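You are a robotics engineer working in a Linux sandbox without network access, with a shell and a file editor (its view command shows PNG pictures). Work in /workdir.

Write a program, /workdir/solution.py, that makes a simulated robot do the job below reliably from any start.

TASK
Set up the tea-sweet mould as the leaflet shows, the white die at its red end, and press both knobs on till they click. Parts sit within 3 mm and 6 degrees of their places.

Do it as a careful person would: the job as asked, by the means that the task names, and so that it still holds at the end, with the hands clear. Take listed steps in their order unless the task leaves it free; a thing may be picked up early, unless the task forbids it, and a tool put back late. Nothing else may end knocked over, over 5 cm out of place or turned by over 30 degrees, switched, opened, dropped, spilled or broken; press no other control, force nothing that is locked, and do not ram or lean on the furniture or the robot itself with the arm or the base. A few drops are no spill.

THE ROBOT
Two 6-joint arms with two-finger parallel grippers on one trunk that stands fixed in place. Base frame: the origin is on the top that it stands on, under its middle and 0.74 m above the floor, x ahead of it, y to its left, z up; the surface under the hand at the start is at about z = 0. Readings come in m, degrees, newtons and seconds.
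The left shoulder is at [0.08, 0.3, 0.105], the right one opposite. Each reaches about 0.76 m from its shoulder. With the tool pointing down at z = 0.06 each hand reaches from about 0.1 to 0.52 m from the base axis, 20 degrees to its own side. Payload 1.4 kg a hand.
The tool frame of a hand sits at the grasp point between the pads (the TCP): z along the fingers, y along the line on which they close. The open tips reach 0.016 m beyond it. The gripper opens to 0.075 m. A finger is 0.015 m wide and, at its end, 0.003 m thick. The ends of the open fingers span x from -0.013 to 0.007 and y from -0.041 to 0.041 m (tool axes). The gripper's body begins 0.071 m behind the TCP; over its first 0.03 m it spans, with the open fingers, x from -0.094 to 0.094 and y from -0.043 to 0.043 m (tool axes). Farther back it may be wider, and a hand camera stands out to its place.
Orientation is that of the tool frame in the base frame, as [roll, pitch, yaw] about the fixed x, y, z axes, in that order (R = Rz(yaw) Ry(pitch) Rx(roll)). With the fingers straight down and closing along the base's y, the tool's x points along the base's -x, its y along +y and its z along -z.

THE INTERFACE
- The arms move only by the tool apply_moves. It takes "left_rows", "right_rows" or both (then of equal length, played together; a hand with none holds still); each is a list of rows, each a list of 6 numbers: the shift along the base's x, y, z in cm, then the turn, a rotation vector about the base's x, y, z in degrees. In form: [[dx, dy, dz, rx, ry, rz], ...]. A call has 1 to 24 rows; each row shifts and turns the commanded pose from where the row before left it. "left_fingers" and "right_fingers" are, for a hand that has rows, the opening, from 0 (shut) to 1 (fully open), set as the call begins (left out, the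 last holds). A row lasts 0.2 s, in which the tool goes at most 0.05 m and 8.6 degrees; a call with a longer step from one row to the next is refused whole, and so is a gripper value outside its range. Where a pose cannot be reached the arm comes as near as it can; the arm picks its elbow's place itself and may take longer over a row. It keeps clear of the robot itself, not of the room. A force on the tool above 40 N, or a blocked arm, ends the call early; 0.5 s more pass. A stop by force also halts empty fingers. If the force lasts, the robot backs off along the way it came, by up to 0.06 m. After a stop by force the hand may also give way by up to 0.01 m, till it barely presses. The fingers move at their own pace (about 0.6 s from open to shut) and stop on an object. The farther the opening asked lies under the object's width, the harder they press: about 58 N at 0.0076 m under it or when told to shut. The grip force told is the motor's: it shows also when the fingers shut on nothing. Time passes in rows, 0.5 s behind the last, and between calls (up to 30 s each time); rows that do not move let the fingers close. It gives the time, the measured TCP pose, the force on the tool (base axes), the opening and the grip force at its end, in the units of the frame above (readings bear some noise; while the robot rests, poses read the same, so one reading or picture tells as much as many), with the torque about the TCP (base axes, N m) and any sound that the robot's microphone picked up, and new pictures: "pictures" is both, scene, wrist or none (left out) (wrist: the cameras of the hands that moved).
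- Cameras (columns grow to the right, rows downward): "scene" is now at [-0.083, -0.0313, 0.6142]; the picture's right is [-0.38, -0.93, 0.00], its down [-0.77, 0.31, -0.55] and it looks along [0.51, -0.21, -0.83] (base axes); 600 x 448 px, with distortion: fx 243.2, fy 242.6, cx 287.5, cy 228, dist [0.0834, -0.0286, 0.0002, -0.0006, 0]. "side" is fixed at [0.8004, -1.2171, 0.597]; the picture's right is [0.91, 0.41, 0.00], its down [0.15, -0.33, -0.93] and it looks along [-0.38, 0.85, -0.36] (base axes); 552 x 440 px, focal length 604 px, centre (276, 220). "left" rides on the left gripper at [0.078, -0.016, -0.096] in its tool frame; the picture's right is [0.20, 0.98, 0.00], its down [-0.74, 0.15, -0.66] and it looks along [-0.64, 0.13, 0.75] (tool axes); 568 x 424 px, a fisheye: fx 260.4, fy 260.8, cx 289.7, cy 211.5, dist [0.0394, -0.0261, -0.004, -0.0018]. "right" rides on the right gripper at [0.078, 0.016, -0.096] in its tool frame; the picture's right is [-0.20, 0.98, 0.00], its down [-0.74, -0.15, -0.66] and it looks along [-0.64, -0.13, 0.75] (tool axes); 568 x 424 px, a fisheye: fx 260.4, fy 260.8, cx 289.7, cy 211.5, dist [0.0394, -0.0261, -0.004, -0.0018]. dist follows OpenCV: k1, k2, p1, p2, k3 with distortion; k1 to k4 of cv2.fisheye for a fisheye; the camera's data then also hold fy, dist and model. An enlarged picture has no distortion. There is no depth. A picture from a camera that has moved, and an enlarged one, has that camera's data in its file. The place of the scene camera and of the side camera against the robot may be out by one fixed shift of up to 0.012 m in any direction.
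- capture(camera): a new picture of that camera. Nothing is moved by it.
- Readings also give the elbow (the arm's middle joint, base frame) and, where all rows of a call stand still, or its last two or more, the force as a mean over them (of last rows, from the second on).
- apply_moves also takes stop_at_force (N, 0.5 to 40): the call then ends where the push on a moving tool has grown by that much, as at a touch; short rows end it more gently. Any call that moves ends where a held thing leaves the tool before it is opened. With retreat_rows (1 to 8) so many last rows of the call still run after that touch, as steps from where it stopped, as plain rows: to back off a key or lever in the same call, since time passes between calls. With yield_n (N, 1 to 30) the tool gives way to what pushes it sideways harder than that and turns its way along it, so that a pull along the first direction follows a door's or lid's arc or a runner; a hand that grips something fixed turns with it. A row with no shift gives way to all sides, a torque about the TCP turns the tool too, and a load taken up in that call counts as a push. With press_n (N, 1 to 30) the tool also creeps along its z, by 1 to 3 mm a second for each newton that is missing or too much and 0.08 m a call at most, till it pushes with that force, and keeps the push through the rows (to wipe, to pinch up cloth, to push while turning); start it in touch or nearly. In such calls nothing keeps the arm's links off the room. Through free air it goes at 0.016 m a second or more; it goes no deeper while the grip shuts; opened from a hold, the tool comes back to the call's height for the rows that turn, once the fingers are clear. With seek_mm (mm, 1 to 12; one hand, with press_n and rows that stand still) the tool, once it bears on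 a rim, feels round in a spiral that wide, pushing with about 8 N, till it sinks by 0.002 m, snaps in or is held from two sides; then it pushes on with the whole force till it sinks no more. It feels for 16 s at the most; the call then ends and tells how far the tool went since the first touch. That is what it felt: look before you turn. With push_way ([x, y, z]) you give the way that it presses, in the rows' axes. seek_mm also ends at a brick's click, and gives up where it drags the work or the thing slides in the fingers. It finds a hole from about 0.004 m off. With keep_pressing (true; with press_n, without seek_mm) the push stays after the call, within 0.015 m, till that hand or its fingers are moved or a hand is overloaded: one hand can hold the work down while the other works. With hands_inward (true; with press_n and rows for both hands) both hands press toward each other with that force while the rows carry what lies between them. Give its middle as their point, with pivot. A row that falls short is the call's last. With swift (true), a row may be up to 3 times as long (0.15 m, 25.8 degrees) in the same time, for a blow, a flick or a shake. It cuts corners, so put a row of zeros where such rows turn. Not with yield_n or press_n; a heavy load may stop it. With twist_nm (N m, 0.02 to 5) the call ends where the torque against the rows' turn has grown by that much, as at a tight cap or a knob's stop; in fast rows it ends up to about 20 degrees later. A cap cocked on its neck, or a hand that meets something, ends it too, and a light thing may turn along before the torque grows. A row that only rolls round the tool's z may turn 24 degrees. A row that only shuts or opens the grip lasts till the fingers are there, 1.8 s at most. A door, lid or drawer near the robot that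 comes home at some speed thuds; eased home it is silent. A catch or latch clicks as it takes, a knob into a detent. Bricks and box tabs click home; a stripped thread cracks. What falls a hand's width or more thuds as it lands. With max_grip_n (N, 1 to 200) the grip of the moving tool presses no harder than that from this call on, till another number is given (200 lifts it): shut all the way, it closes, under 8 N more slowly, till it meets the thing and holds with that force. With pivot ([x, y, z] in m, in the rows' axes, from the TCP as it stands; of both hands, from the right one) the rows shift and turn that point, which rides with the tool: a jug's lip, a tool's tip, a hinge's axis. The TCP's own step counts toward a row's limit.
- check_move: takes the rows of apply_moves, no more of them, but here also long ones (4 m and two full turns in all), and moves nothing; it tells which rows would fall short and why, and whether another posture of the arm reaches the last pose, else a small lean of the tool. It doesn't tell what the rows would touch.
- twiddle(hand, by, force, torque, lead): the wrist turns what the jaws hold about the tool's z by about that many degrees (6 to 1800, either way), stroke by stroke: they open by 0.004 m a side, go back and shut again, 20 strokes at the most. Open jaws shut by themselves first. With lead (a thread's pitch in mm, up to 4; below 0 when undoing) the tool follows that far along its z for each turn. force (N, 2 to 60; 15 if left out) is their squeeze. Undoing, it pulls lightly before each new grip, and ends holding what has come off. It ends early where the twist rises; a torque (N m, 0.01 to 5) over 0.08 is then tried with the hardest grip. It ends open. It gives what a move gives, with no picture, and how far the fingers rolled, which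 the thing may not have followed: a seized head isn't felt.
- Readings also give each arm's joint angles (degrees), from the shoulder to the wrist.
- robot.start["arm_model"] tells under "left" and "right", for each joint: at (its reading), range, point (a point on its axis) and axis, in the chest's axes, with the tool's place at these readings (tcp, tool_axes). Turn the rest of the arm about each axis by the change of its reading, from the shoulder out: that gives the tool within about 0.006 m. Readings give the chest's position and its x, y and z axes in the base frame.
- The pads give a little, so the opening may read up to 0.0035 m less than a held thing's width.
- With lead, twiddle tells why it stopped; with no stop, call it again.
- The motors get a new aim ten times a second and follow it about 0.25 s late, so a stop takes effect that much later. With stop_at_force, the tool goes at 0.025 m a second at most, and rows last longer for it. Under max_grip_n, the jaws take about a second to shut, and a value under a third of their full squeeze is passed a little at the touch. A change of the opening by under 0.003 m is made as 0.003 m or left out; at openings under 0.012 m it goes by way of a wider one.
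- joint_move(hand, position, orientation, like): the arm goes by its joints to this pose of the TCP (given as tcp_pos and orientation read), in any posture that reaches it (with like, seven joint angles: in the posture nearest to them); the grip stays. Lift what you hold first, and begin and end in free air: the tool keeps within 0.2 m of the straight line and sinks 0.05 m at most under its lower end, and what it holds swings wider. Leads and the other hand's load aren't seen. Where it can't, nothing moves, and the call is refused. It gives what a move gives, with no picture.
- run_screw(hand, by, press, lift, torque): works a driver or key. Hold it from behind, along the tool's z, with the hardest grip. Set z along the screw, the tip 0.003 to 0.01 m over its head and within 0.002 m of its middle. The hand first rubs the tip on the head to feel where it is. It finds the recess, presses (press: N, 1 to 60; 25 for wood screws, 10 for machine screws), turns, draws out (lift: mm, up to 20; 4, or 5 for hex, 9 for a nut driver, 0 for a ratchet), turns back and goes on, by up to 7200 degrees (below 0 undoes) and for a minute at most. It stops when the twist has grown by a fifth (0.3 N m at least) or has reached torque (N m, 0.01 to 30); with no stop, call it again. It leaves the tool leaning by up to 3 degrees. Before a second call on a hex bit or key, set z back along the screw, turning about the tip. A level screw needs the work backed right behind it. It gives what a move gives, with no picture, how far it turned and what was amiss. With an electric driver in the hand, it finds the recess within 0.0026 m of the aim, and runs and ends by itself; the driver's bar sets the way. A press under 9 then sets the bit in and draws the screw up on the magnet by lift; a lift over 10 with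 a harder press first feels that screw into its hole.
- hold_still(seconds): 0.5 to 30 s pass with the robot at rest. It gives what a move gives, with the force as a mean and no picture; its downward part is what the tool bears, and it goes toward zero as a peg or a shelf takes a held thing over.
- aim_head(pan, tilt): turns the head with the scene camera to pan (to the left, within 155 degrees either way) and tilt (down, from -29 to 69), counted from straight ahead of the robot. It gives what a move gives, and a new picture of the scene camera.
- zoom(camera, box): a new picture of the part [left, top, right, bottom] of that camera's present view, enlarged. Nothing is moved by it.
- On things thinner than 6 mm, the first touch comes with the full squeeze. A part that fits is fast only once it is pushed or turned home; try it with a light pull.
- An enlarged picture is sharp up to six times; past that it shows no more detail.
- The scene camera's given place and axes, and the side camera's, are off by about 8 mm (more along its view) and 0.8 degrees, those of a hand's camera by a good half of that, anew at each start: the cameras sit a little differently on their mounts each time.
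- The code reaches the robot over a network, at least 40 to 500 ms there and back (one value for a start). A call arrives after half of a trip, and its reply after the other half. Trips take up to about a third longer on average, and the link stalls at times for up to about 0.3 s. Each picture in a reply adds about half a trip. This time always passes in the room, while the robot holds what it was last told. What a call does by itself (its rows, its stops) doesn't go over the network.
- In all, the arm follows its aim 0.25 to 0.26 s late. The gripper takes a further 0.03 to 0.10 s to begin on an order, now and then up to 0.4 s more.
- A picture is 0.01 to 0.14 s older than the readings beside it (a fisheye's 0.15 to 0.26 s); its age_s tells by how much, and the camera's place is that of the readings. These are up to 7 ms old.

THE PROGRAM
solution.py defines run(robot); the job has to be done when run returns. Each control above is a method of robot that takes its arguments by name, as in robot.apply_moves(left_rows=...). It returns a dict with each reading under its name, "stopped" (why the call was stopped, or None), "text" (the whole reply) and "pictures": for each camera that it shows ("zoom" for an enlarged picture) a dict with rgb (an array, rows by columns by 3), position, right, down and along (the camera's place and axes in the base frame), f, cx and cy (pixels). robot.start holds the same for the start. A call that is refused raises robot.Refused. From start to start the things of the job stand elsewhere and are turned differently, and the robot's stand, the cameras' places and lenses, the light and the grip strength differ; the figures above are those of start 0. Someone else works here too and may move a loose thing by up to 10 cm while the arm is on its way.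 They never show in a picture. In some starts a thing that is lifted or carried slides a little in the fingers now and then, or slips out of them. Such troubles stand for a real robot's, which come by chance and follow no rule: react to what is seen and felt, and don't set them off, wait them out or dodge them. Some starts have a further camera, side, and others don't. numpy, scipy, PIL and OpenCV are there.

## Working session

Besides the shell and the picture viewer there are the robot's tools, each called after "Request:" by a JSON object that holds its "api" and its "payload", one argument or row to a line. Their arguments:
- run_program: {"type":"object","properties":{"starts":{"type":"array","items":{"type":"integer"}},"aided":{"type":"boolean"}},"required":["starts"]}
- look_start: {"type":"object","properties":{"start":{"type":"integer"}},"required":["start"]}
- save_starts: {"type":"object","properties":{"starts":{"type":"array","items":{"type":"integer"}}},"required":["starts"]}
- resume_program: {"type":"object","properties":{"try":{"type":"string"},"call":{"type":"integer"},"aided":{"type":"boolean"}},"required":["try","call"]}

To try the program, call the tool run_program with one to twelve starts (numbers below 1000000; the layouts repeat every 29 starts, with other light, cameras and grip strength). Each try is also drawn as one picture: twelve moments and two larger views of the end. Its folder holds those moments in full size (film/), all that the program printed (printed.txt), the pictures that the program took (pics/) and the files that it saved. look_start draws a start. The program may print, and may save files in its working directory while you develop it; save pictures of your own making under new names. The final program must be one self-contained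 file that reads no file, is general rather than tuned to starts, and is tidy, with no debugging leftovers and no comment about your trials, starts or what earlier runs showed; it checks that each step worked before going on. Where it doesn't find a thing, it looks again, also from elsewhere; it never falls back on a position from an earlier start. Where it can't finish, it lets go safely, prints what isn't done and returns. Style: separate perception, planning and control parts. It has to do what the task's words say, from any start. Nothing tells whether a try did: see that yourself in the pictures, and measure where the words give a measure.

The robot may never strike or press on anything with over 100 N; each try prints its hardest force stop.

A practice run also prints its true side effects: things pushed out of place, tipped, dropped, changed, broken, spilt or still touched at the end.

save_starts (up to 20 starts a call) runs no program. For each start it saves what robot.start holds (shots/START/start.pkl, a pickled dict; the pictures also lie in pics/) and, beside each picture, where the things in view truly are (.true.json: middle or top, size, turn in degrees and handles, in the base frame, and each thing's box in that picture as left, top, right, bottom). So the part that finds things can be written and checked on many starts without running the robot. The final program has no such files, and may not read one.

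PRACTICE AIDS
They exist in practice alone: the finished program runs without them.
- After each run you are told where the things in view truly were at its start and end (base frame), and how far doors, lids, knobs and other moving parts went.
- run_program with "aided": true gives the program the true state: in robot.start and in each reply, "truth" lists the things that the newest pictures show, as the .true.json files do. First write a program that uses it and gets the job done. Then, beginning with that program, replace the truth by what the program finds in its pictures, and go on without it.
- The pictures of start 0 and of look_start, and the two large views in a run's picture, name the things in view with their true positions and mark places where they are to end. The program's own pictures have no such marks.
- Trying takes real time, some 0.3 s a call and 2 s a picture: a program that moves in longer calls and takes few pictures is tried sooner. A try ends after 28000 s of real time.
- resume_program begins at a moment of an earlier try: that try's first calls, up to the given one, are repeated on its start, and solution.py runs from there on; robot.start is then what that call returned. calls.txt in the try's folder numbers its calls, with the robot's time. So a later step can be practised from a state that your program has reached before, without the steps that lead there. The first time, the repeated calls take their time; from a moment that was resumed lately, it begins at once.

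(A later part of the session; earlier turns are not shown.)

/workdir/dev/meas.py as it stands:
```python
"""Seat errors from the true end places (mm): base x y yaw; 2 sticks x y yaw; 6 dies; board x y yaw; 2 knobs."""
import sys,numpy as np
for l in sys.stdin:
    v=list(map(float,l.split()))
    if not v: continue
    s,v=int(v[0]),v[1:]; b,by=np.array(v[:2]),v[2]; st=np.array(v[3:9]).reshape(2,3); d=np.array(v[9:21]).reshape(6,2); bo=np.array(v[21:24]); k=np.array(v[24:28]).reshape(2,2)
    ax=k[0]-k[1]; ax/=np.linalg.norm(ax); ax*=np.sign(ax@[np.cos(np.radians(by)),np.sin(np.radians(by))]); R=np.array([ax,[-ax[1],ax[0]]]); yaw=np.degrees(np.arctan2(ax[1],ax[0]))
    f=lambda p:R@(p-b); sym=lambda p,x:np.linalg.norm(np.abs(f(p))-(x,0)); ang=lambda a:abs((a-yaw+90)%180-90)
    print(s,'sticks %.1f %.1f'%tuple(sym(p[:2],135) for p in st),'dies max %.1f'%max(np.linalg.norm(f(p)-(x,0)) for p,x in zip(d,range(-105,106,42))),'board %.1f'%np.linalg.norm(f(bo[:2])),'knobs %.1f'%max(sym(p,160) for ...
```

Request:
{"api": "run_program", "payload": {
  "starts": [393,394,396,397,376,419,439,438,415,424,399,432]
}}

```text
start 393: the program ran to its end; ended at 712 s after 343 calls; force stops 0; side effects: none; picture: runs/055_start393/film.png
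truly, at the start (base frame, m): sweet mould base middle [0.234, -0.246, 0.038], turned -84.0 degrees; rest stick middle [0.355, -0.54, 0.018], turned 0.0 degrees; rest stick middle [0.3, -0.54, 0.018], turned 0.0 degrees; white flower die middle [0.281, 0.027, 0.027], turned -82.0 degrees; yellow flower die middle [0.211, 0.081, 0.027], turned -82.0 degrees; green flower die middle [0.421, 0.023, 0.02], turned -70.0 degrees; pink flower die middle [0.22, 0.018, 0.027], turned -82.0 degrees; blue flower die middle [0.334, 0.098, 0.027], turned -82.0 degrees; black flower die middle [0.272, 0.09, 0.027], turned -82.0 degrees; six-hole board middle [0.369, -0.243, 0.01], turned -87.0 degrees; wooden knob middle [0.262, -0.478, 0.02], turned 19.0 degrees; wooden knob middle [0.417, -0.562, 0.013], turned 50.0 degrees; fittings tray middle [0.29, -0.54, 0.006], turned -90.0 degrees; die tray middle [0.277, 0.058, 0.006], turned -82.0 degrees
truly, at the end (base frame, m): sweet mould base middle [0.234, -0.246, 0.038], turned -84.0 degrees; rest stick middle [0.248, -0.381, 0.033], turned 96.0 degrees; rest stick middle [0.22, -0.112, 0.033], turned 95.0 degrees; white flower die middle [0.223, -0.141, 0.036], turned -48.0 degrees; yellow flower die middle [0.228, -0.183, 0.036], turned -92.0 degrees; green flower die middle [0.232, -0.226, 0.036], turned -51.0 degrees; pink flower die middle [0.236, -0.267, 0.036], turned 178.0 degrees; blue flower die middle [0.24, -0.309, 0.036], turned 179.0 degrees; black flower die middle [0.244, -0.35, 0.036], turned 143.0 degrees; six-hole board middle [0.233, -0.247, 0.054], turned -84.0 degrees; wooden knob middle [0.218, -0.087, 0.078], turned 129.0 degrees; wooden knob middle [0.249, -0.406, 0.078], turned 56.0 degrees; fittings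 tray middle [0.29, -0.539, 0.006], turned -90.0 degrees
truly, parts that move: brown mailer right inner wall turns from 90 (shut) to 0 (open) degrees: 0 at the start, 0 to 0 on the way, 0 at the end; brown mailer right outer wall turns from 90 (shut) to 0 (open) degrees: -0 at the start, -0 to -0 on the way, -0 at the end; brown mailer front wall turns from 90 (shut) to 0 (open) degrees: 0 at the start, 0 to 0 on the way, 0 at the end; brown mailer right front ear turns from 90 (shut) to 0 (open) degrees: -0 at the start, -0 to -0 on the way, -0 at the end
The mould is set up.

start 394: the program ran to its end; ended at 804 s after 373 calls; force stops 0; side effects: none; picture: runs/055_start394/film.png
truly, at the start (base frame, m): sweet mould base middle [0.278, -0.138, 0.038], turned -82.0 degrees; rest stick middle [0.415, -0.423, 0.018], turned 4.0 degrees; rest stick middle [0.34, -0.439, 0.018], turned 4.0 degrees; white flower die middle [0.34, 0.128, 0.027], turned -90.0 degrees; yellow flower die middle [0.278, 0.192, 0.027], turned -90.0 degrees; green flower die middle [0.549, 0.158, 0.02], turned 79.0 degrees; pink flower die middle [0.278, 0.128, 0.027], turned -90.0 degrees; blue flower die middle [0.405, 0.206, 0.027], turned 85.0 degrees; black flower die middle [0.34, 0.192, 0.027], turned -90.0 degrees; six-hole board middle [0.425, -0.144, 0.01], turned -90.0 degrees; wooden knob middle [0.273, -0.412, 0.02], turned -86.0 degrees; wooden knob middle [0.277, -0.476, 0.02], turned -86.0 degrees; die tray middle [0.34, 0.16, 0.006], turned -90.0 degrees; fittings tray middle [0.33, -0.44, 0.006], turned -86.0 degrees; tea-sweet mould leaflet middle [0.576, -0.144, 0.133], turned -88.0 degrees; short end board middle [0.305, -0.275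, -0.318], turned -90.0 degrees
truly, at the end (base frame, m): sweet mould base middle [0.278, -0.138, 0.038], turned -82.0 degrees; rest stick middle [0.298, -0.273, 0.033], turned 98.0 degrees; rest stick middle [0.259, -0.005, 0.033], turned 98.0 degrees; white flower die middle [0.263, -0.035, 0.036], turned -112.0 degrees; yellow flower die middle [0.269, -0.076, 0.036], turned -157.0 degrees; green flower die middle [0.275, -0.118, 0.036], turned 12.0 degrees; pink flower die middle [0.281, -0.159, 0.036], turned -104.0 degrees; blue flower die middle [0.288, -0.201, 0.036], turned 18.0 degrees; black flower die middle [0.294, -0.243, 0.036], turned -141.0 degrees; six-hole board middle [0.278, -0.139, 0.054], turned -82.0 degrees; wooden knob middle [0.255, 0.02, 0.078], turned -17.0 degrees; wooden knob middle [0.301, -0.297, 0.078], turned -48.0 degrees; fittings tray middle [0.33, -0.44, 0.006], turned -86.0 degrees; die tray middle [0.34, 0.16, 0.006], turned -90.0 degrees
truly, parts that move: brown mailer right inner wall turns from 90 (shut) to 0 (open) degrees: 0 at the start, 0 to 0 on the way, 0 at the end; brown mailer right outer wall turns from 90 (shut) to 0 (open) degrees: -0 at the start, -0 to -0 on the way, -0 at the end; brown mailer front wall turns from 90 (shut) to 0 (open) degrees: 0 at the start, 0 to 0 on the way, 0 at the end; brown mailer right front ear turns from 90 (shut) to 0 (open) degrees: -0 at the start, -0 to -0 on the way, -0 at the end
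The mould is set up.

start 396: the program ran to its end; ended at 943 s after 402 calls; force stops 0; side effects: none; picture: runs/055_start396/film.png
truly, at the start (base frame, m): sweet mould base middle [0.294, -0.179, 0.038], turned -88.0 degrees; rest stick middle [0.519, -0.507, 0.011], turned 6.0 degrees; rest stick middle [0.342, -0.49, 0.018], turned -3.0 degrees; white flower die middle [0.331, 0.083, 0.027], turned -89.0 degrees; yellow flower die middle [0.268, 0.146, 0.027], turned -89.0 degrees; green flower die middle [0.53, 0.073, 0.02], turned 7.0 degrees; pink flower die middle [0.269, 0.082, 0.027], turned -89.0 degrees; blue flower die middle [0.41, 0.121, 0.027], turned 52.0 degrees; black flower die middle [0.33, 0.147, 0.027], turned -89.0 degrees; six-hole board middle [0.423, -0.172, 0.01], turned -85.0 degrees; wooden knob middle [0.143, -0.39, 0.013], turned 119.0 degrees; wooden knob middle [0.275, -0.519, 0.02], turned -93.0 degrees; fittings tray middle [0.332, -0.49, 0.006], turned -93.0 degrees; die tray middle [0.33, 0.115, 0.006], turned -89.0 degrees
truly, at the end (base frame, m): sweet mould base middle [0.294, -0.179, 0.038], turned -88.0 degrees; rest stick middle [0.299, -0.314, 0.033], turned 92.0 degrees; rest stick middle [0.29, -0.044, 0.033], turned 91.0 degrees; white flower die middle [0.291, -0.073, 0.036], turned -118.0 degrees; yellow flower die middle [0.292, -0.116, 0.036], turned -117.0 degrees; green flower die middle [0.293, -0.158, 0.036], turned 9.0 degrees; pink flower die middle [0.295, -0.199, 0.036], turned -70.0 degrees; blue flower die middle [0.296, -0.242, 0.036], turned 53.0 degrees; black flower die middle [0.297, -0.283, 0.036], turned 167.0 degrees; six-hole board middle [0.294, -0.179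, 0.054], turned -88.0 degrees; wooden knob middle [0.299, -0.339, 0.078], turned 90.0 degrees; wooden knob middle [0.289, -0.019, 0.078], turned -2.0 degrees; fittings tray middle [0.332, -0.49, 0.006], turned -93.0 degrees
The mould is set up.

start 397: the program ran to its end; ended at 942 s after 381 calls; force stops 0; side effects: none; picture: runs/055_start397/film.png
truly, at the start (base frame, m): sweet mould base middle [0.279, -0.139, 0.038], turned -89.0 degrees; rest stick middle [0.386, -0.435, 0.018], turned -4.0 degrees; rest stick middle [0.316, -0.446, 0.018], turned 2.0 degrees; white flower die middle [0.329, 0.133, 0.027], turned -93.0 degrees; yellow flower die middle [0.27, 0.2, 0.027], turned -93.0 degrees; green flower die middle [0.487, 0.128, 0.02], turned -138.0 degrees; pink flower die middle [0.267, 0.136, 0.027], turned -93.0 degrees; blue flower die middle [0.411, 0.159, 0.027], turned -49.0 degrees; black flower die middle [0.332, 0.197, 0.027], turned -93.0 degrees; six-hole board middle [0.401, -0.151, 0.01], turned -89.0 degrees; wooden knob middle [0.251, -0.416, 0.02], turned -88.0 degrees; wooden knob middle [0.253, -0.48, 0.02], turned -88.0 degrees; die tray middle [0.33, 0.165, 0.006], turned -93.0 degrees; fittings tray middle [0.306, -0.447, 0.006], turned -88.0 degrees; tea-sweet mould leaflet middle [0.582, -0.164, 0.133], turned -82.0 degrees
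truly, at the end (base frame, m): sweet mould base middle [0.279, -0.139, 0.038], turned -89.0 degrees; rest stick middle [0.281, -0.275, 0.033], turned 91.0 degrees; rest stick middle [0.278, -0.004, 0.033], turned 91.0 degrees; white flower die middle [0.277, -0.035, 0.036], turned -123.0 degrees; yellow flower die middle [0.278, -0.076, 0.036], turned -108.0 degrees; green flower die middle [0.278, -0.119, 0.036], turned 163.0 degrees; pink flower die middle [0.279, -0.16, 0.036], turned -93.0 degrees; blue flower die middle [0.28, -0.203, 0.036], turned -78.0 degrees; black flower die middle [0.28, -0.245, 0.036], turned -138.0 degrees; six-hole board middle [0.278, -0.14, 0.054], turned -89.0 degrees; wooden knob middle [0.277, 0.021, 0.078], turned 33.0 degrees; wooden knob middle [0.281, -0.299, 0.078], turned -43.0 degrees; fittings tray middle [0.306, -0.447, 0.006], turned -88.0 degrees
The mould is set up.

start 376: the program ran to its end; ended at 921 s after 372 calls; force stops 0; side effects: none; picture: runs/055_start376/film.png
truly, at the start (base frame, m): sweet mould base middle [0.287, -0.147, 0.038], turned -90.0 degrees; rest stick middle [0.397, -0.439, 0.018], turned 5.0 degrees; rest stick middle [0.342, -0.444, 0.018], turned 5.0 degrees; white flower die middle [0.34, 0.128, 0.027], turned -90.0 degrees; yellow flower die middle [0.278, 0.192, 0.027], turned -90.0 degrees; green flower die middle [0.426, 0.065, 0.02], turned 168.0 degrees; pink flower die middle [0.278, 0.128, 0.027], turned -90.0 degrees; blue flower die middle [0.538, 0.113, 0.02], turned -153.0 degrees; black flower die middle [0.34, 0.192, 0.027], turned -90.0 degrees; six-hole board middle [0.399, -0.149, 0.01], turned -82.0 degrees; wooden knob middle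 [0.267, -0.392, 0.02], turned 101.0 degrees; wooden knob middle [0.28, -0.481, 0.02], turned -85.0 degrees; die tray middle [0.34, 0.16, 0.006], turned -90.0 degrees; fittings tray middle [0.332, -0.445, 0.006], turned -85.0 degrees; tea-sweet mould leaflet middle [0.591, -0.145, 0.133], turned -92.0 degrees
truly, at the end (base frame, m): sweet mould base middle [0.287, -0.147, 0.038], turned -90.0 degrees; rest stick middle [0.289, -0.282, 0.033], turned 90.0 degrees; rest stick middle [0.287, -0.012, 0.033], turned 90.0 degrees; white flower die middle [0.287, -0.041, 0.036], turned -120.0 degrees; yellow flower die middle [0.287, -0.084, 0.036], turned -135.0 degrees; green flower die middle [0.288, -0.126, 0.036], turned 108.0 degrees; pink flower die middle [0.288, -0.168, 0.036], turned -90.0 degrees; blue flower die middle [0.287, -0.21, 0.036], turned -169.0 degrees; black flower die middle [0.288, -0.252, 0.036], turned -75.0 degrees; six-hole board middle [0.287, -0.147, 0.054], turned -90.0 degrees; wooden knob middle [0.287, 0.013, 0.078], turned -153.0 degrees; wooden knob middle [0.288, -0.307, 0.078], turned -40.0 degrees; fittings tray middle [0.332, -0.445, 0.006], turned -85.0 degrees
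The mould is set up.

start 419: the program ran to its end; ended at 846 s after 394 calls; force stops 0; side effects: none; picture: runs/055_start419/film.png
truly, at the start (base frame, m): sweet mould base middle [0.286, -0.14, 0.038], turned -91.0 degrees; rest stick middle [0.405, -0.44, 0.018], turned 0.0 degrees; rest stick middle [0.35, -0.44, 0.018], turned 0.0 degrees; white flower die middle [0.333, 0.129, 0.027], turned -102.0 degrees; yellow flower die middle [0.286, 0.204, 0.027], turned -102.0 degrees; green flower die middle [0.458, 0.091, 0.02], turned -175.0 degrees; pink flower die middle [0.273, 0.142, 0.027], turned -102.0 degrees; blue flower die middle [0.512, 0.245, 0.02], turned -13.0 degrees; black flower die middle [0.347, 0.191, 0.027], turned -102.0 degrees; six-hole board middle [0.398, -0.143, 0.01], turned -96.0 degrees; wooden knob middle [0.304, -0.378, 0.02], turned 78.0 degrees; wooden knob middle [0.285, -0.472, 0.02], turned -90.0 degrees; die tray middle [0.34, 0.16, 0.006], turned -102.0 degrees; fittings tray middle [0.34, -0.44, 0.006], turned -90.0 degrees; tea-sweet mould leaflet middle [0.606, -0.137, 0.133], turned -91.0 degrees
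truly, at the end (base frame, m): sweet mould base middle [0.286, -0.14, 0.038], turned -91.0 degrees; rest stick middle [0.286, -0.276, 0.033], turned 89.0 degrees; rest stick middle [0.289, -0.005, 0.033], turned 90.0 degrees; white flower die middle [0.288, -0.035, 0.036], turned -133.0 degrees; yellow flower die middle [0.288, -0.078, 0.036], turned -147.0 degrees; green flower die middle [0.287, -0.12, 0.036], turned 140.0 degrees; pink flower die middle [0.287, -0.161, 0.036], turned -117.0 degrees; blue flower die middle [0.286, -0.203, 0.036], turned -59.0 degrees; black flower die middle [0.285, -0.246, 0.036], turned -163.0 degrees; six-hole board middle [0.286, -0.141, 0.054], turned -91.0 degrees; wooden knob middle [0.288, 0.02, 0.078], turned -177.0 degrees; wooden knob middle [0.284, -0.3, 0.078], turned -62.0 degrees; fittings tray middle [0.34, -0.439, 0.006], turned -90.0 degrees
The mould is set up.

start 439: the program ran to its end; ended at 1012 s after 413 calls; force stops 0; side effects: none; picture: runs/055_start439/film.png
truly, at the start (base frame, m): sweet mould base middle [0.369, -0.166, 0.038], turned -45.0 degrees; rest stick middle [0.814, -0.297, 0.011], turned -153.0 degrees; rest stick middle [0.629, -0.346, 0.018], turned 45.0 degrees; white flower die middle [0.203, 0.034, 0.027], turned -44.0 degrees; yellow flower die middle [0.114, 0.033, 0.027], turned -44.0 degrees; green flower die middle [0.312, 0.098, 0.02], turned -143.0 degrees; pink flower die middle [0.16, -0.011, 0.027], turned -44.0 degrees; blue flower die middle [0.237, 0.102, 0.027], turned -11.0 degrees; black flower die middle [0.157, 0.078, 0.027], turned -44.0 degrees; six-hole board middle [0.479, -0.086, 0.01], turned -41.0 degrees; wooden knob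 middle [0.43, -0.376, 0.013], turned -143.0 degrees; wooden knob middle [0.539, -0.363, 0.02], turned -19.0 degrees; fittings tray middle [0.622, -0.354, 0.006], turned -45.0 degrees; tea-sweet mould leaflet middle [0.583, 0.069, 0.133], turned -45.0 degrees; die tray middle [0.18, 0.056, 0.006], turned -44.0 degrees
truly, at the end (base frame, m): sweet mould base middle [0.369, -0.166, 0.038], turned -45.0 degrees; rest stick middle [0.465, -0.262, 0.033], turned -46.0 degrees; rest stick middle [0.274, -0.07, 0.033], turned 135.0 degrees; white flower die middle [0.295, -0.091, 0.036], turned -14.0 degrees; yellow flower die middle [0.326, -0.121, 0.036], turned -119.0 degrees; green flower die middle [0.355, -0.15, 0.036], turned 156.0 degrees; pink flower die middle [0.384, -0.18, 0.036], turned -120.0 degrees; blue flower die middle [0.414, -0.21, 0.036], turned -87.0 degrees; black flower die middle [0.444, -0.241, 0.036], turned -150.0 degrees; six-hole board middle [0.37, -0.166, 0.054], turned -45.0 degrees; wooden knob middle [0.257, -0.052, 0.078], turned -83.0 degrees; wooden knob middle [0.482, -0.28, 0.078], turned -5.0 degrees
The mould is set up.

start 438: the program ran to its end; ended at 982 s after 425 calls; force stops 0; side effects: none; picture: runs/055_start438/film.png
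truly, at the start (base frame, m): sweet mould base middle [0.358, -0.185, 0.038], turned -44.0 degrees; rest stick middle [0.628, -0.193, 0.011], turned -136.0 degrees; rest stick middle [0.618, -0.349, 0.018], turned 42.0 degrees; white flower die middle [0.221, 0.048, 0.027], turned -45.0 degrees; yellow flower die middle [0.132, 0.049, 0.027], turned -45.0 degrees; green flower die middle [0.372, 0.056, 0.02], turned -142.0 degrees; pink flower die middle [0.177, 0.004, 0.027], turned -45.0 degrees; blue flower die middle [0.339, 0.141, 0.02], turned 132.0 degrees; black flower die middle [0.175, 0.093, 0.027], turned -45.0 degrees; six-hole board middle [0.444, -0.12, 0.01], turned -50.0 degrees; wooden knob middle [0.358, -0.487, 0.013], turned -152.0 degrees; wooden knob middle [0.591, -0.416, 0.02], turned -48.0 degrees; fittings tray middle [0.611, -0.356, 0.006], turned -48.0 degrees; tea-sweet mould leaflet middle [0.597, 0.05, 0.133], turned -43.0 degrees; die tray middle [0.198, 0.071, 0.006], turned -45.0 degrees
truly, at the end (base frame, m): sweet mould base middle [0.358, -0.185, 0.038], turned -44.0 degrees; rest stick middle [0.261, -0.092, 0.033], turned -44.0 degrees; rest stick middle [0.455, -0.279, 0.033], turned 136.0 degrees; white flower die middle [0.283, -0.112, 0.036], turned -119.0 degrees; yellow flower die middle [0.312, -0.142, 0.036], turned -120.0 degrees; green flower die middle [0.344, -0.171, 0.036], turned 159.0 degrees; pink flower die middle [0.373, -0.199, 0.036], turned -104.0 degrees; blue flower die middle [0.404, -0.229, 0.036], turned 73.0 degrees; black flower die middle [0.435, -0.258, 0.036], turned -149.0 degrees; six-hole board middle [0.358, -0.185, 0.054], turned -44.0 degrees; wooden knob middle [0.243, -0.074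, 0.078], turned -75.0 degrees; wooden knob middle [0.474, -0.296, 0.078], turned -31.0 degrees
Trouble: the right arm was stopped: stopped in row 6 (right hand): the held thing left the tool; the commanded pose is now the measured one
The mould is set up.

start 415: the program ran to its end; ended at 1080 s after 401 calls; force stops 0; side effects: none; picture: runs/055_start415/film.png
truly, at the start (base frame, m): sweet mould base middle [0.381, -0.18, 0.038], turned -49.0 degrees; rest stick middle [0.671, -0.309, 0.018], turned 42.0 degrees; rest stick middle [0.63, -0.346, 0.018], turned 42.0 degrees; white flower die middle [0.22, 0.043, 0.027], turned -46.0 degrees; yellow flower die middle [0.131, 0.046, 0.027], turned -46.0 degrees; green flower die middle [0.264, 0.086, 0.027], turned -46.0 degrees; pink flower die middle [0.175, 0.0, 0.027], turned -46.0 degrees; blue flower die middle [0.433, 0.199, 0.02], turned -180.0 degrees; black flower die middle [0.175, 0.089, 0.027], turned -46.0 degrees; six-hole board middle [0.467, -0.101, 0.01], turned -48.0 degrees; wooden knob middle [0.394, -0.435, 0.013], turned 117.0 degrees; wooden knob middle [0.604, -0.413, 0.02], turned -48.0 degrees; fittings tray middle [0.623, -0.353, 0.006], turned -48.0 degrees; die tray middle [0.197, 0.066, 0.006], turned -46.0 degrees; tea-sweet mould leaflet middle [0.618, 0.011, 0.133], turned -46.0 degrees
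truly, at the end (base frame, m): sweet mould base middle [0.381, -0.18, 0.038], turned -49.0 degrees; rest stick middle [0.47, -0.283, 0.033], turned 131.0 degrees; rest stick middle [0.293, -0.078, 0.033], turned 131.0 degrees; white flower die middle [0.313, -0.1, 0.036], turned -126.0 degrees; yellow flower die middle [0.34, -0.132, 0.036], turned -126.0 degrees; green flower die middle [0.368, -0.164, 0.036], turned -111.0 degrees; pink flower die middle [0.395, -0.195, 0.036], turned -126.0 degrees; blue flower die middle [0.422, -0.227, 0.036], turned 41.0 degrees; black flower die middle [0.45, -0.259, 0.036], turned -156.0 degrees; six-hole board middle [0.381, -0.18, 0.054], turned -49.0 degrees; wooden knob middle [0.277, -0.059, 0.078], turned 172.0 degrees; wooden knob middle [0.486, -0.301, 0.078], turned -37.0 degrees
The mould is set up.

start 424: the program ran to its end; ended at 876 s after 412 calls; force stops 0; side effects: none; picture: runs/055_start424/film.png
truly, at the start (base frame, m): sweet mould base middle [0.365, -0.161, 0.038], turned -44.0 degrees; rest stick middle [0.761, -0.271, 0.011], turned 63.0 degrees; rest stick middle [0.62, -0.36, 0.018], turned 45.0 degrees; white flower die middle [0.221, 0.048, 0.027], turned -45.0 degrees; yellow flower die middle [0.132, 0.049, 0.027], turned -45.0 degrees; green flower die middle [0.304, 0.228, 0.02], turned -143.0 degrees; pink flower die middle [0.177, 0.004, 0.027], turned -45.0 degrees; blue flower die middle [0.221, 0.16, 0.027], turned 94.0 degrees; black flower die middle [0.175, 0.093, 0.027], turned -45.0 degrees; six-hole board middle [0.453, -0.118, 0.01], turned -46.0 degrees; wooden knob middle [0.33, -0.454, 0.013], turned -49.0 degrees; wooden knob middle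 [0.596, -0.428, 0.02], turned -45.0 degrees; fittings tray middle [0.613, -0.367, 0.006], turned -45.0 degrees; die tray middle [0.198, 0.071, 0.006], turned -45.0 degrees; tea-sweet mould leaflet middle [0.586, 0.034, 0.133], turned -47.0 degrees
truly, at the end (base frame, m): sweet mould base middle [0.365, -0.161, 0.038], turned -44.0 degrees; rest stick middle [0.462, -0.255, 0.033], turned 136.0 degrees; rest stick middle [0.268, -0.067, 0.033], turned 136.0 degrees; white flower die middle [0.289, -0.089, 0.036], turned -120.0 degrees; yellow flower die middle [0.32, -0.118, 0.036], turned -120.0 degrees; green flower die middle [0.35, -0.147, 0.036], turned 173.0 degrees; pink flower die middle [0.38, -0.176, 0.036], turned -105.0 degrees; blue flower die middle [0.41, -0.205, 0.036], turned 4.0 degrees; black flower die middle [0.441, -0.235, 0.036], turned -168.0 degrees; six-hole board middle [0.364, -0.161, 0.054], turned -44.0 degrees; wooden knob middle [0.25, -0.05, 0.078], turned 27.0 degrees; wooden knob middle [0.479, -0.273, 0.078], turned -27.0 degrees
The mould is set up.

start 399: the program ran to its end; ended at 777 s after 368 calls; force stops 0; side effects: none; picture: runs/055_start399/film.png
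truly, at the start (base frame, m): sweet mould base middle [0.298, -0.122, 0.038], turned -89.0 degrees; rest stick middle [0.385, -0.436, 0.018], turned 1.0 degrees; rest stick middle [0.33, -0.437, 0.018], turned 1.0 degrees; white flower die middle [0.34, 0.128, 0.027], turned -90.0 degrees; yellow flower die middle [0.278, 0.192, 0.027], turned -90.0 degrees; green flower die middle [0.402, 0.128, 0.027], turned -90.0 degrees; pink flower die middle [0.08, 0.042, 0.02], turned 81.0 degrees; blue flower die middle [0.402, 0.192, 0.027], turned -90.0 degrees; black flower die middle [0.34, 0.192, 0.027], turned -90.0 degrees; six-hole board middle [0.413, -0.119, 0.01], turned -91.0 degrees; wooden knob middle [0.245, -0.386, 0.02], turned 150.0 degrees; wooden knob middle [0.265, -0.47, 0.02], turned -89.0 degrees; fittings tray middle [0.32, -0.437, 0.006], turned -89.0 degrees; die tray middle [0.34, 0.16, 0.006], turned -90.0 degrees
truly, at the end (base frame, m): sweet mould base middle [0.298, -0.122, 0.038], turned -89.0 degrees; rest stick middle [0.301, -0.257, 0.033], turned 91.0 degrees; rest stick middle [0.295, 0.013, 0.033], turned 90.0 degrees; white flower die middle [0.296, -0.017, 0.036], turned -134.0 degrees; yellow flower die middle [0.297, -0.059, 0.036], turned -135.0 degrees; green flower die middle [0.298, -0.101, 0.036], turned -105.0 degrees; pink flower die middle [0.299, -0.143, 0.036], turned 96.0 degrees; blue flower die middle [0.299, -0.186, 0.036], turned -135.0 degrees; black flower die middle [0.3, -0.227, 0.036], turned -60.0 degrees; six-hole board middle [0.298, -0.123, 0.054], turned -89.0 degrees; wooden knob middle [0.295, 0.038, 0.078], turned -90.0 degrees; wooden knob middle [0.301, -0.282, 0.078], turned -44.0 degrees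; fittings tray middle [0.32, -0.436, 0.006], turned -89.0 degrees
The mould is set up.

start 432: the program ran to its end; ended at 834 s after 389 calls; force stops 0; side effects: none; picture: runs/055_start432/film.png
truly, at the start (base frame, m): sweet mould base middle [0.371, -0.171, 0.038], turned -49.0 degrees; rest stick middle [0.625, -0.19, 0.011], turned -137.0 degrees; rest stick middle [0.629, -0.346, 0.018], turned 45.0 degrees; white flower die middle [0.203, 0.042, 0.027], turned -52.0 degrees; yellow flower die middle [0.114, 0.054, 0.027], turned -52.0 degrees; green flower die middle [0.34, 0.191, 0.02], turned 134.0 degrees; pink flower die middle [0.154, 0.004, 0.027], turned -52.0 degrees; blue flower die middle [0.212, 0.131, 0.027], turned -52.0 degrees; black flower die middle [0.163, 0.092, 0.027], turned -52.0 degrees; six-hole board middle [0.444, -0.096, 0.01], turned -43.0 degrees; wooden knob middle [0.296, -0.424, 0.013], turned -2.0 degrees; wooden knob middle [0.606, -0.415, 0.02], turned -45.0 degrees; fittings tray middle [0.622, -0.354, 0.006], turned -45.0 degrees; tea-sweet mould leaflet middle [0.583, 0.039, 0.133], turned -43.0 degrees; die tray middle [0.183, 0.067, 0.006], turned -52.0 degrees
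truly, at the end (base frame, m): sweet mould base middle [0.371, -0.171, 0.038], turned -49.0 degrees; rest stick middle [0.281, -0.071, 0.033], turned -49.0 degrees; rest stick middle [0.461, -0.272, 0.033], turned 131.0 degrees; white flower die middle [0.302, -0.091, 0.036], turned -131.0 degrees; yellow flower die middle [0.33, -0.123, 0.036], turned -146.0 degrees; green flower die middle [0.357, -0.154, 0.036], turned 100.0 degrees; pink flower die middle [0.385, -0.186, 0.036], turned -146.0 degrees; blue flower die middle [0.413, -0.217, 0.036], turned -131.0 degrees; black flower die middle [0.441, -0.249, 0.036], turned -176.0 degrees; six-hole board middle [0.371, -0.171, 0.054], turned -49.0 degrees; wooden knob middle [0.266, -0.05, 0.078], turned 85.0 degrees; wooden knob middle [0.477, -0.291, 0.078], turned -33.0 degrees
The mould is set up.
```

```bash
cd /workdir; python dev/meas.py <<'E'
393 234 -246 -84 248 -381 96 220 -112 95 223 -141 228 -183 232 -226 236 -267 240 -309 244 -350 233 -247 -84 218 -87 249 -406
394 278 -138 -82 298 -273 98 259 -5 98 263 -35 269 -76 275 -118 281 -159 288 -201 294 -243 278 -139 -82 255 20 301 -297
396 294 -179 -88 299 -314 92 290 -44 91 291 -73 292 -116 293 -158 295 -199 296 -242 297 -283 294 -179 -88 299 -339 289 -19
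397 279 -139 -89 281 -275 91 278 -4 91 277 -35 278 -76 278 -119 279 -160 280 -203 280 -245 278 -140 -89 277 21 281 -299
376 287 -147 -90 289 -282 90 287 -12 90 287 -41 287 -84 288 -126 288 -168 287 -210 288 -252 287 -147 -90 287 13 288 -307
419 286 -140 -91 286 -276 89 289 -5 90 288 -35 288 -78 287 -120 287 -161 286 -203 285 -246 286 -141 -91 288 20 284 -300
439 369 -166 -45 465 -262 -46 274 -70 135 295 -91 326 -121 355 -150 384 -180 414 -210 444 -241 370 -166 -45 257 -52 482 -280
438 358 -185 -44 261 -92 -44 455 -279 136 283 -112 312 -142 344 -171 373 -199 404 -229 435 -258 358 -185 -44 243 -74 474 -296
415 381 -180 -49 470 -283 131 293 -78 131 313 -100 340 -132 368 -164 395 -195 422 -227 450 -259 381 -180 -49 277 -59 486 -301
424 365 -161 -44 462 -255 136 268 -67 136 289 -89 320 -118 350 -147 380 -176 410 -205 441 -235 364 -161 -44 250 -50 479 -273
399 298 -122 -89 301 -257 91 295 13 90 296 -17 297 -59 298 -101 299 -143 299 -186 300 -227 298 -123 -89 295 38 301 -282
432 371 -171 -49 281 -71 -49 461 -272 131 302 -91 330 -123 357 -154 385 -186 413 -217 441 -249 371 -171 -49 266 -50 477 -291
E
python dev/leaf.py 055; grep -n -i "left the tool\|thud\|stopped" runs/055_start438/calls.txt | cut -c1-220 | head; for d in runs/055_*; do echo $d $(grep -c -i "snap" $d/calls.txt) $(grep -c -i "thud" $d/calls.txt); done; head -c 600 runs/055_start438/calls.txt
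```

```text
393 sticks 1.1 1.0 dies max 1.0 board 1.4 knobs 0.9 turn max 0.6 axis vs base 0.4
394 sticks 1.5 0.7 dies max 1.4 board 1.0 knobs 0.7 turn max 0.3 axis vs base 0.3
396 sticks 0.8 0.2 dies max 1.1 board 0.0 knobs 0.1 turn max 0.8 axis vs base 0.2
397 sticks 1.1 0.7 dies max 1.2 board 1.4 knobs 0.0 turn max 0.3 axis vs base 0.3
376 sticks 1.6 0.4 dies max 1.1 board 0.0 knobs 0.5 turn max 0.2 axis vs base 0.2
419 sticks 2.0 1.3 dies max 1.6 board 1.0 knobs 0.0 turn max 0.7 axis vs base 0.3
439 sticks 1.2 0.2 dies max 1.3 board 1.0 knobs 0.6 turn max 0.6 axis vs base 0.4
438 sticks 0.6 0.6 dies max 1.3 board 0.0 knobs 0.7 turn max 0.1 axis vs base 0.1
415 sticks 1.1 0.3 dies max 0.9 board 0.0 knobs 0.6 turn max 0.2 axis vs base 0.2
424 sticks 0.3 0.3 dies max 1.5 board 1.0 knobs 0.7 turn max 0.2 axis vs base 0.2
399 sticks 0.5 0.5 dies max 1.0 board 1.0 knobs 0.0 turn max 1.1 axis vs base 0.1
432 sticks 1.9 1.2 dies max 1.5 board 0.0 knobs 0.7 turn max 0.2 axis vs base 0.2
055 12 tries; moved: 
runs/055_start376 0 0
runs/055_start393 0 0
runs/055_start394 0 0
runs/055_start396 0 0
runs/055_start397 0 0
runs/055_start399 0 0
runs/055_start415 0 0
runs/055_start419 0 0
runs/055_start424 0 0
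runs/055_start432 0 0
runs/055_start438 0 0
runs/055_start439 0 0
1 1.7 s joint_move
2 3.4 s joint_move
3 4.6 s aim_head
4 5.0 s capture
5 13.4 s apply_moves
6 13.6 s capture
7 17.0 s apply_moves
8 17.2 s capture
9 22.4 s apply_moves
10 22.6 s capture
11 28.5 s apply_moves
12 29.8 s apply_moves
13 30.0 s capture
14 35.9 s apply_moves
15 38.0 s apply_moves
16 38.2 s capture
17 44.2 s apply_moves
18 45.3 s apply_moves
19 45.5 s capture
20 51.5 s apply_moves
21 51.7 s capture
22 52.1 s zoom
23 52.8 s capture
24 53.2 s zoom
25 53.7 s zoom
26 54.0 s zoom
27 54.4 s zoom
28 54.7 s zoom
29 55.0 s zoom
30 55.4 s zoom
31 67.0 s apply_moves
32 72.5 s apply_moves
33 73.
```

View /workdir/runs/055_start438/film.png

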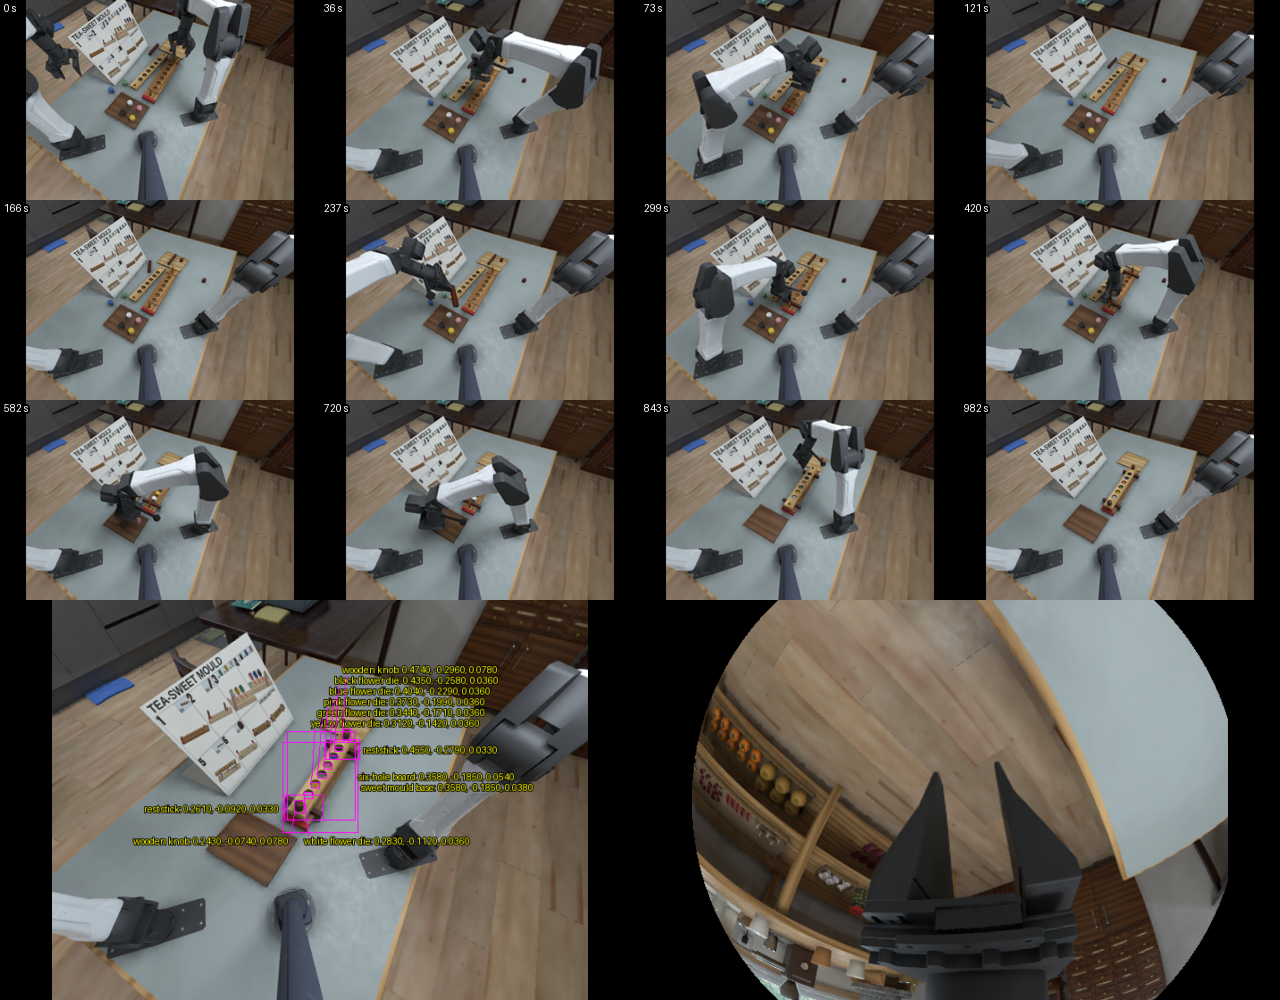

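```bash
cd /workdir; cmp solution.py solution_final_055.py && cmp solution.py runs/055_start438/solution.py && echo same; grep -n -i "dbg\|open(\|truth" solution.py; cat runs/055_start438/printed.txt; ls runs | grep -E "start(400|401|402|404|405|406|407|408|409|411|427)$"
```

```text
same
Trouble: the right arm was stopped: stopped in row 6 (right hand): the held thing left the tool; the commanded pose is now the measured one
The mould is set up.
```

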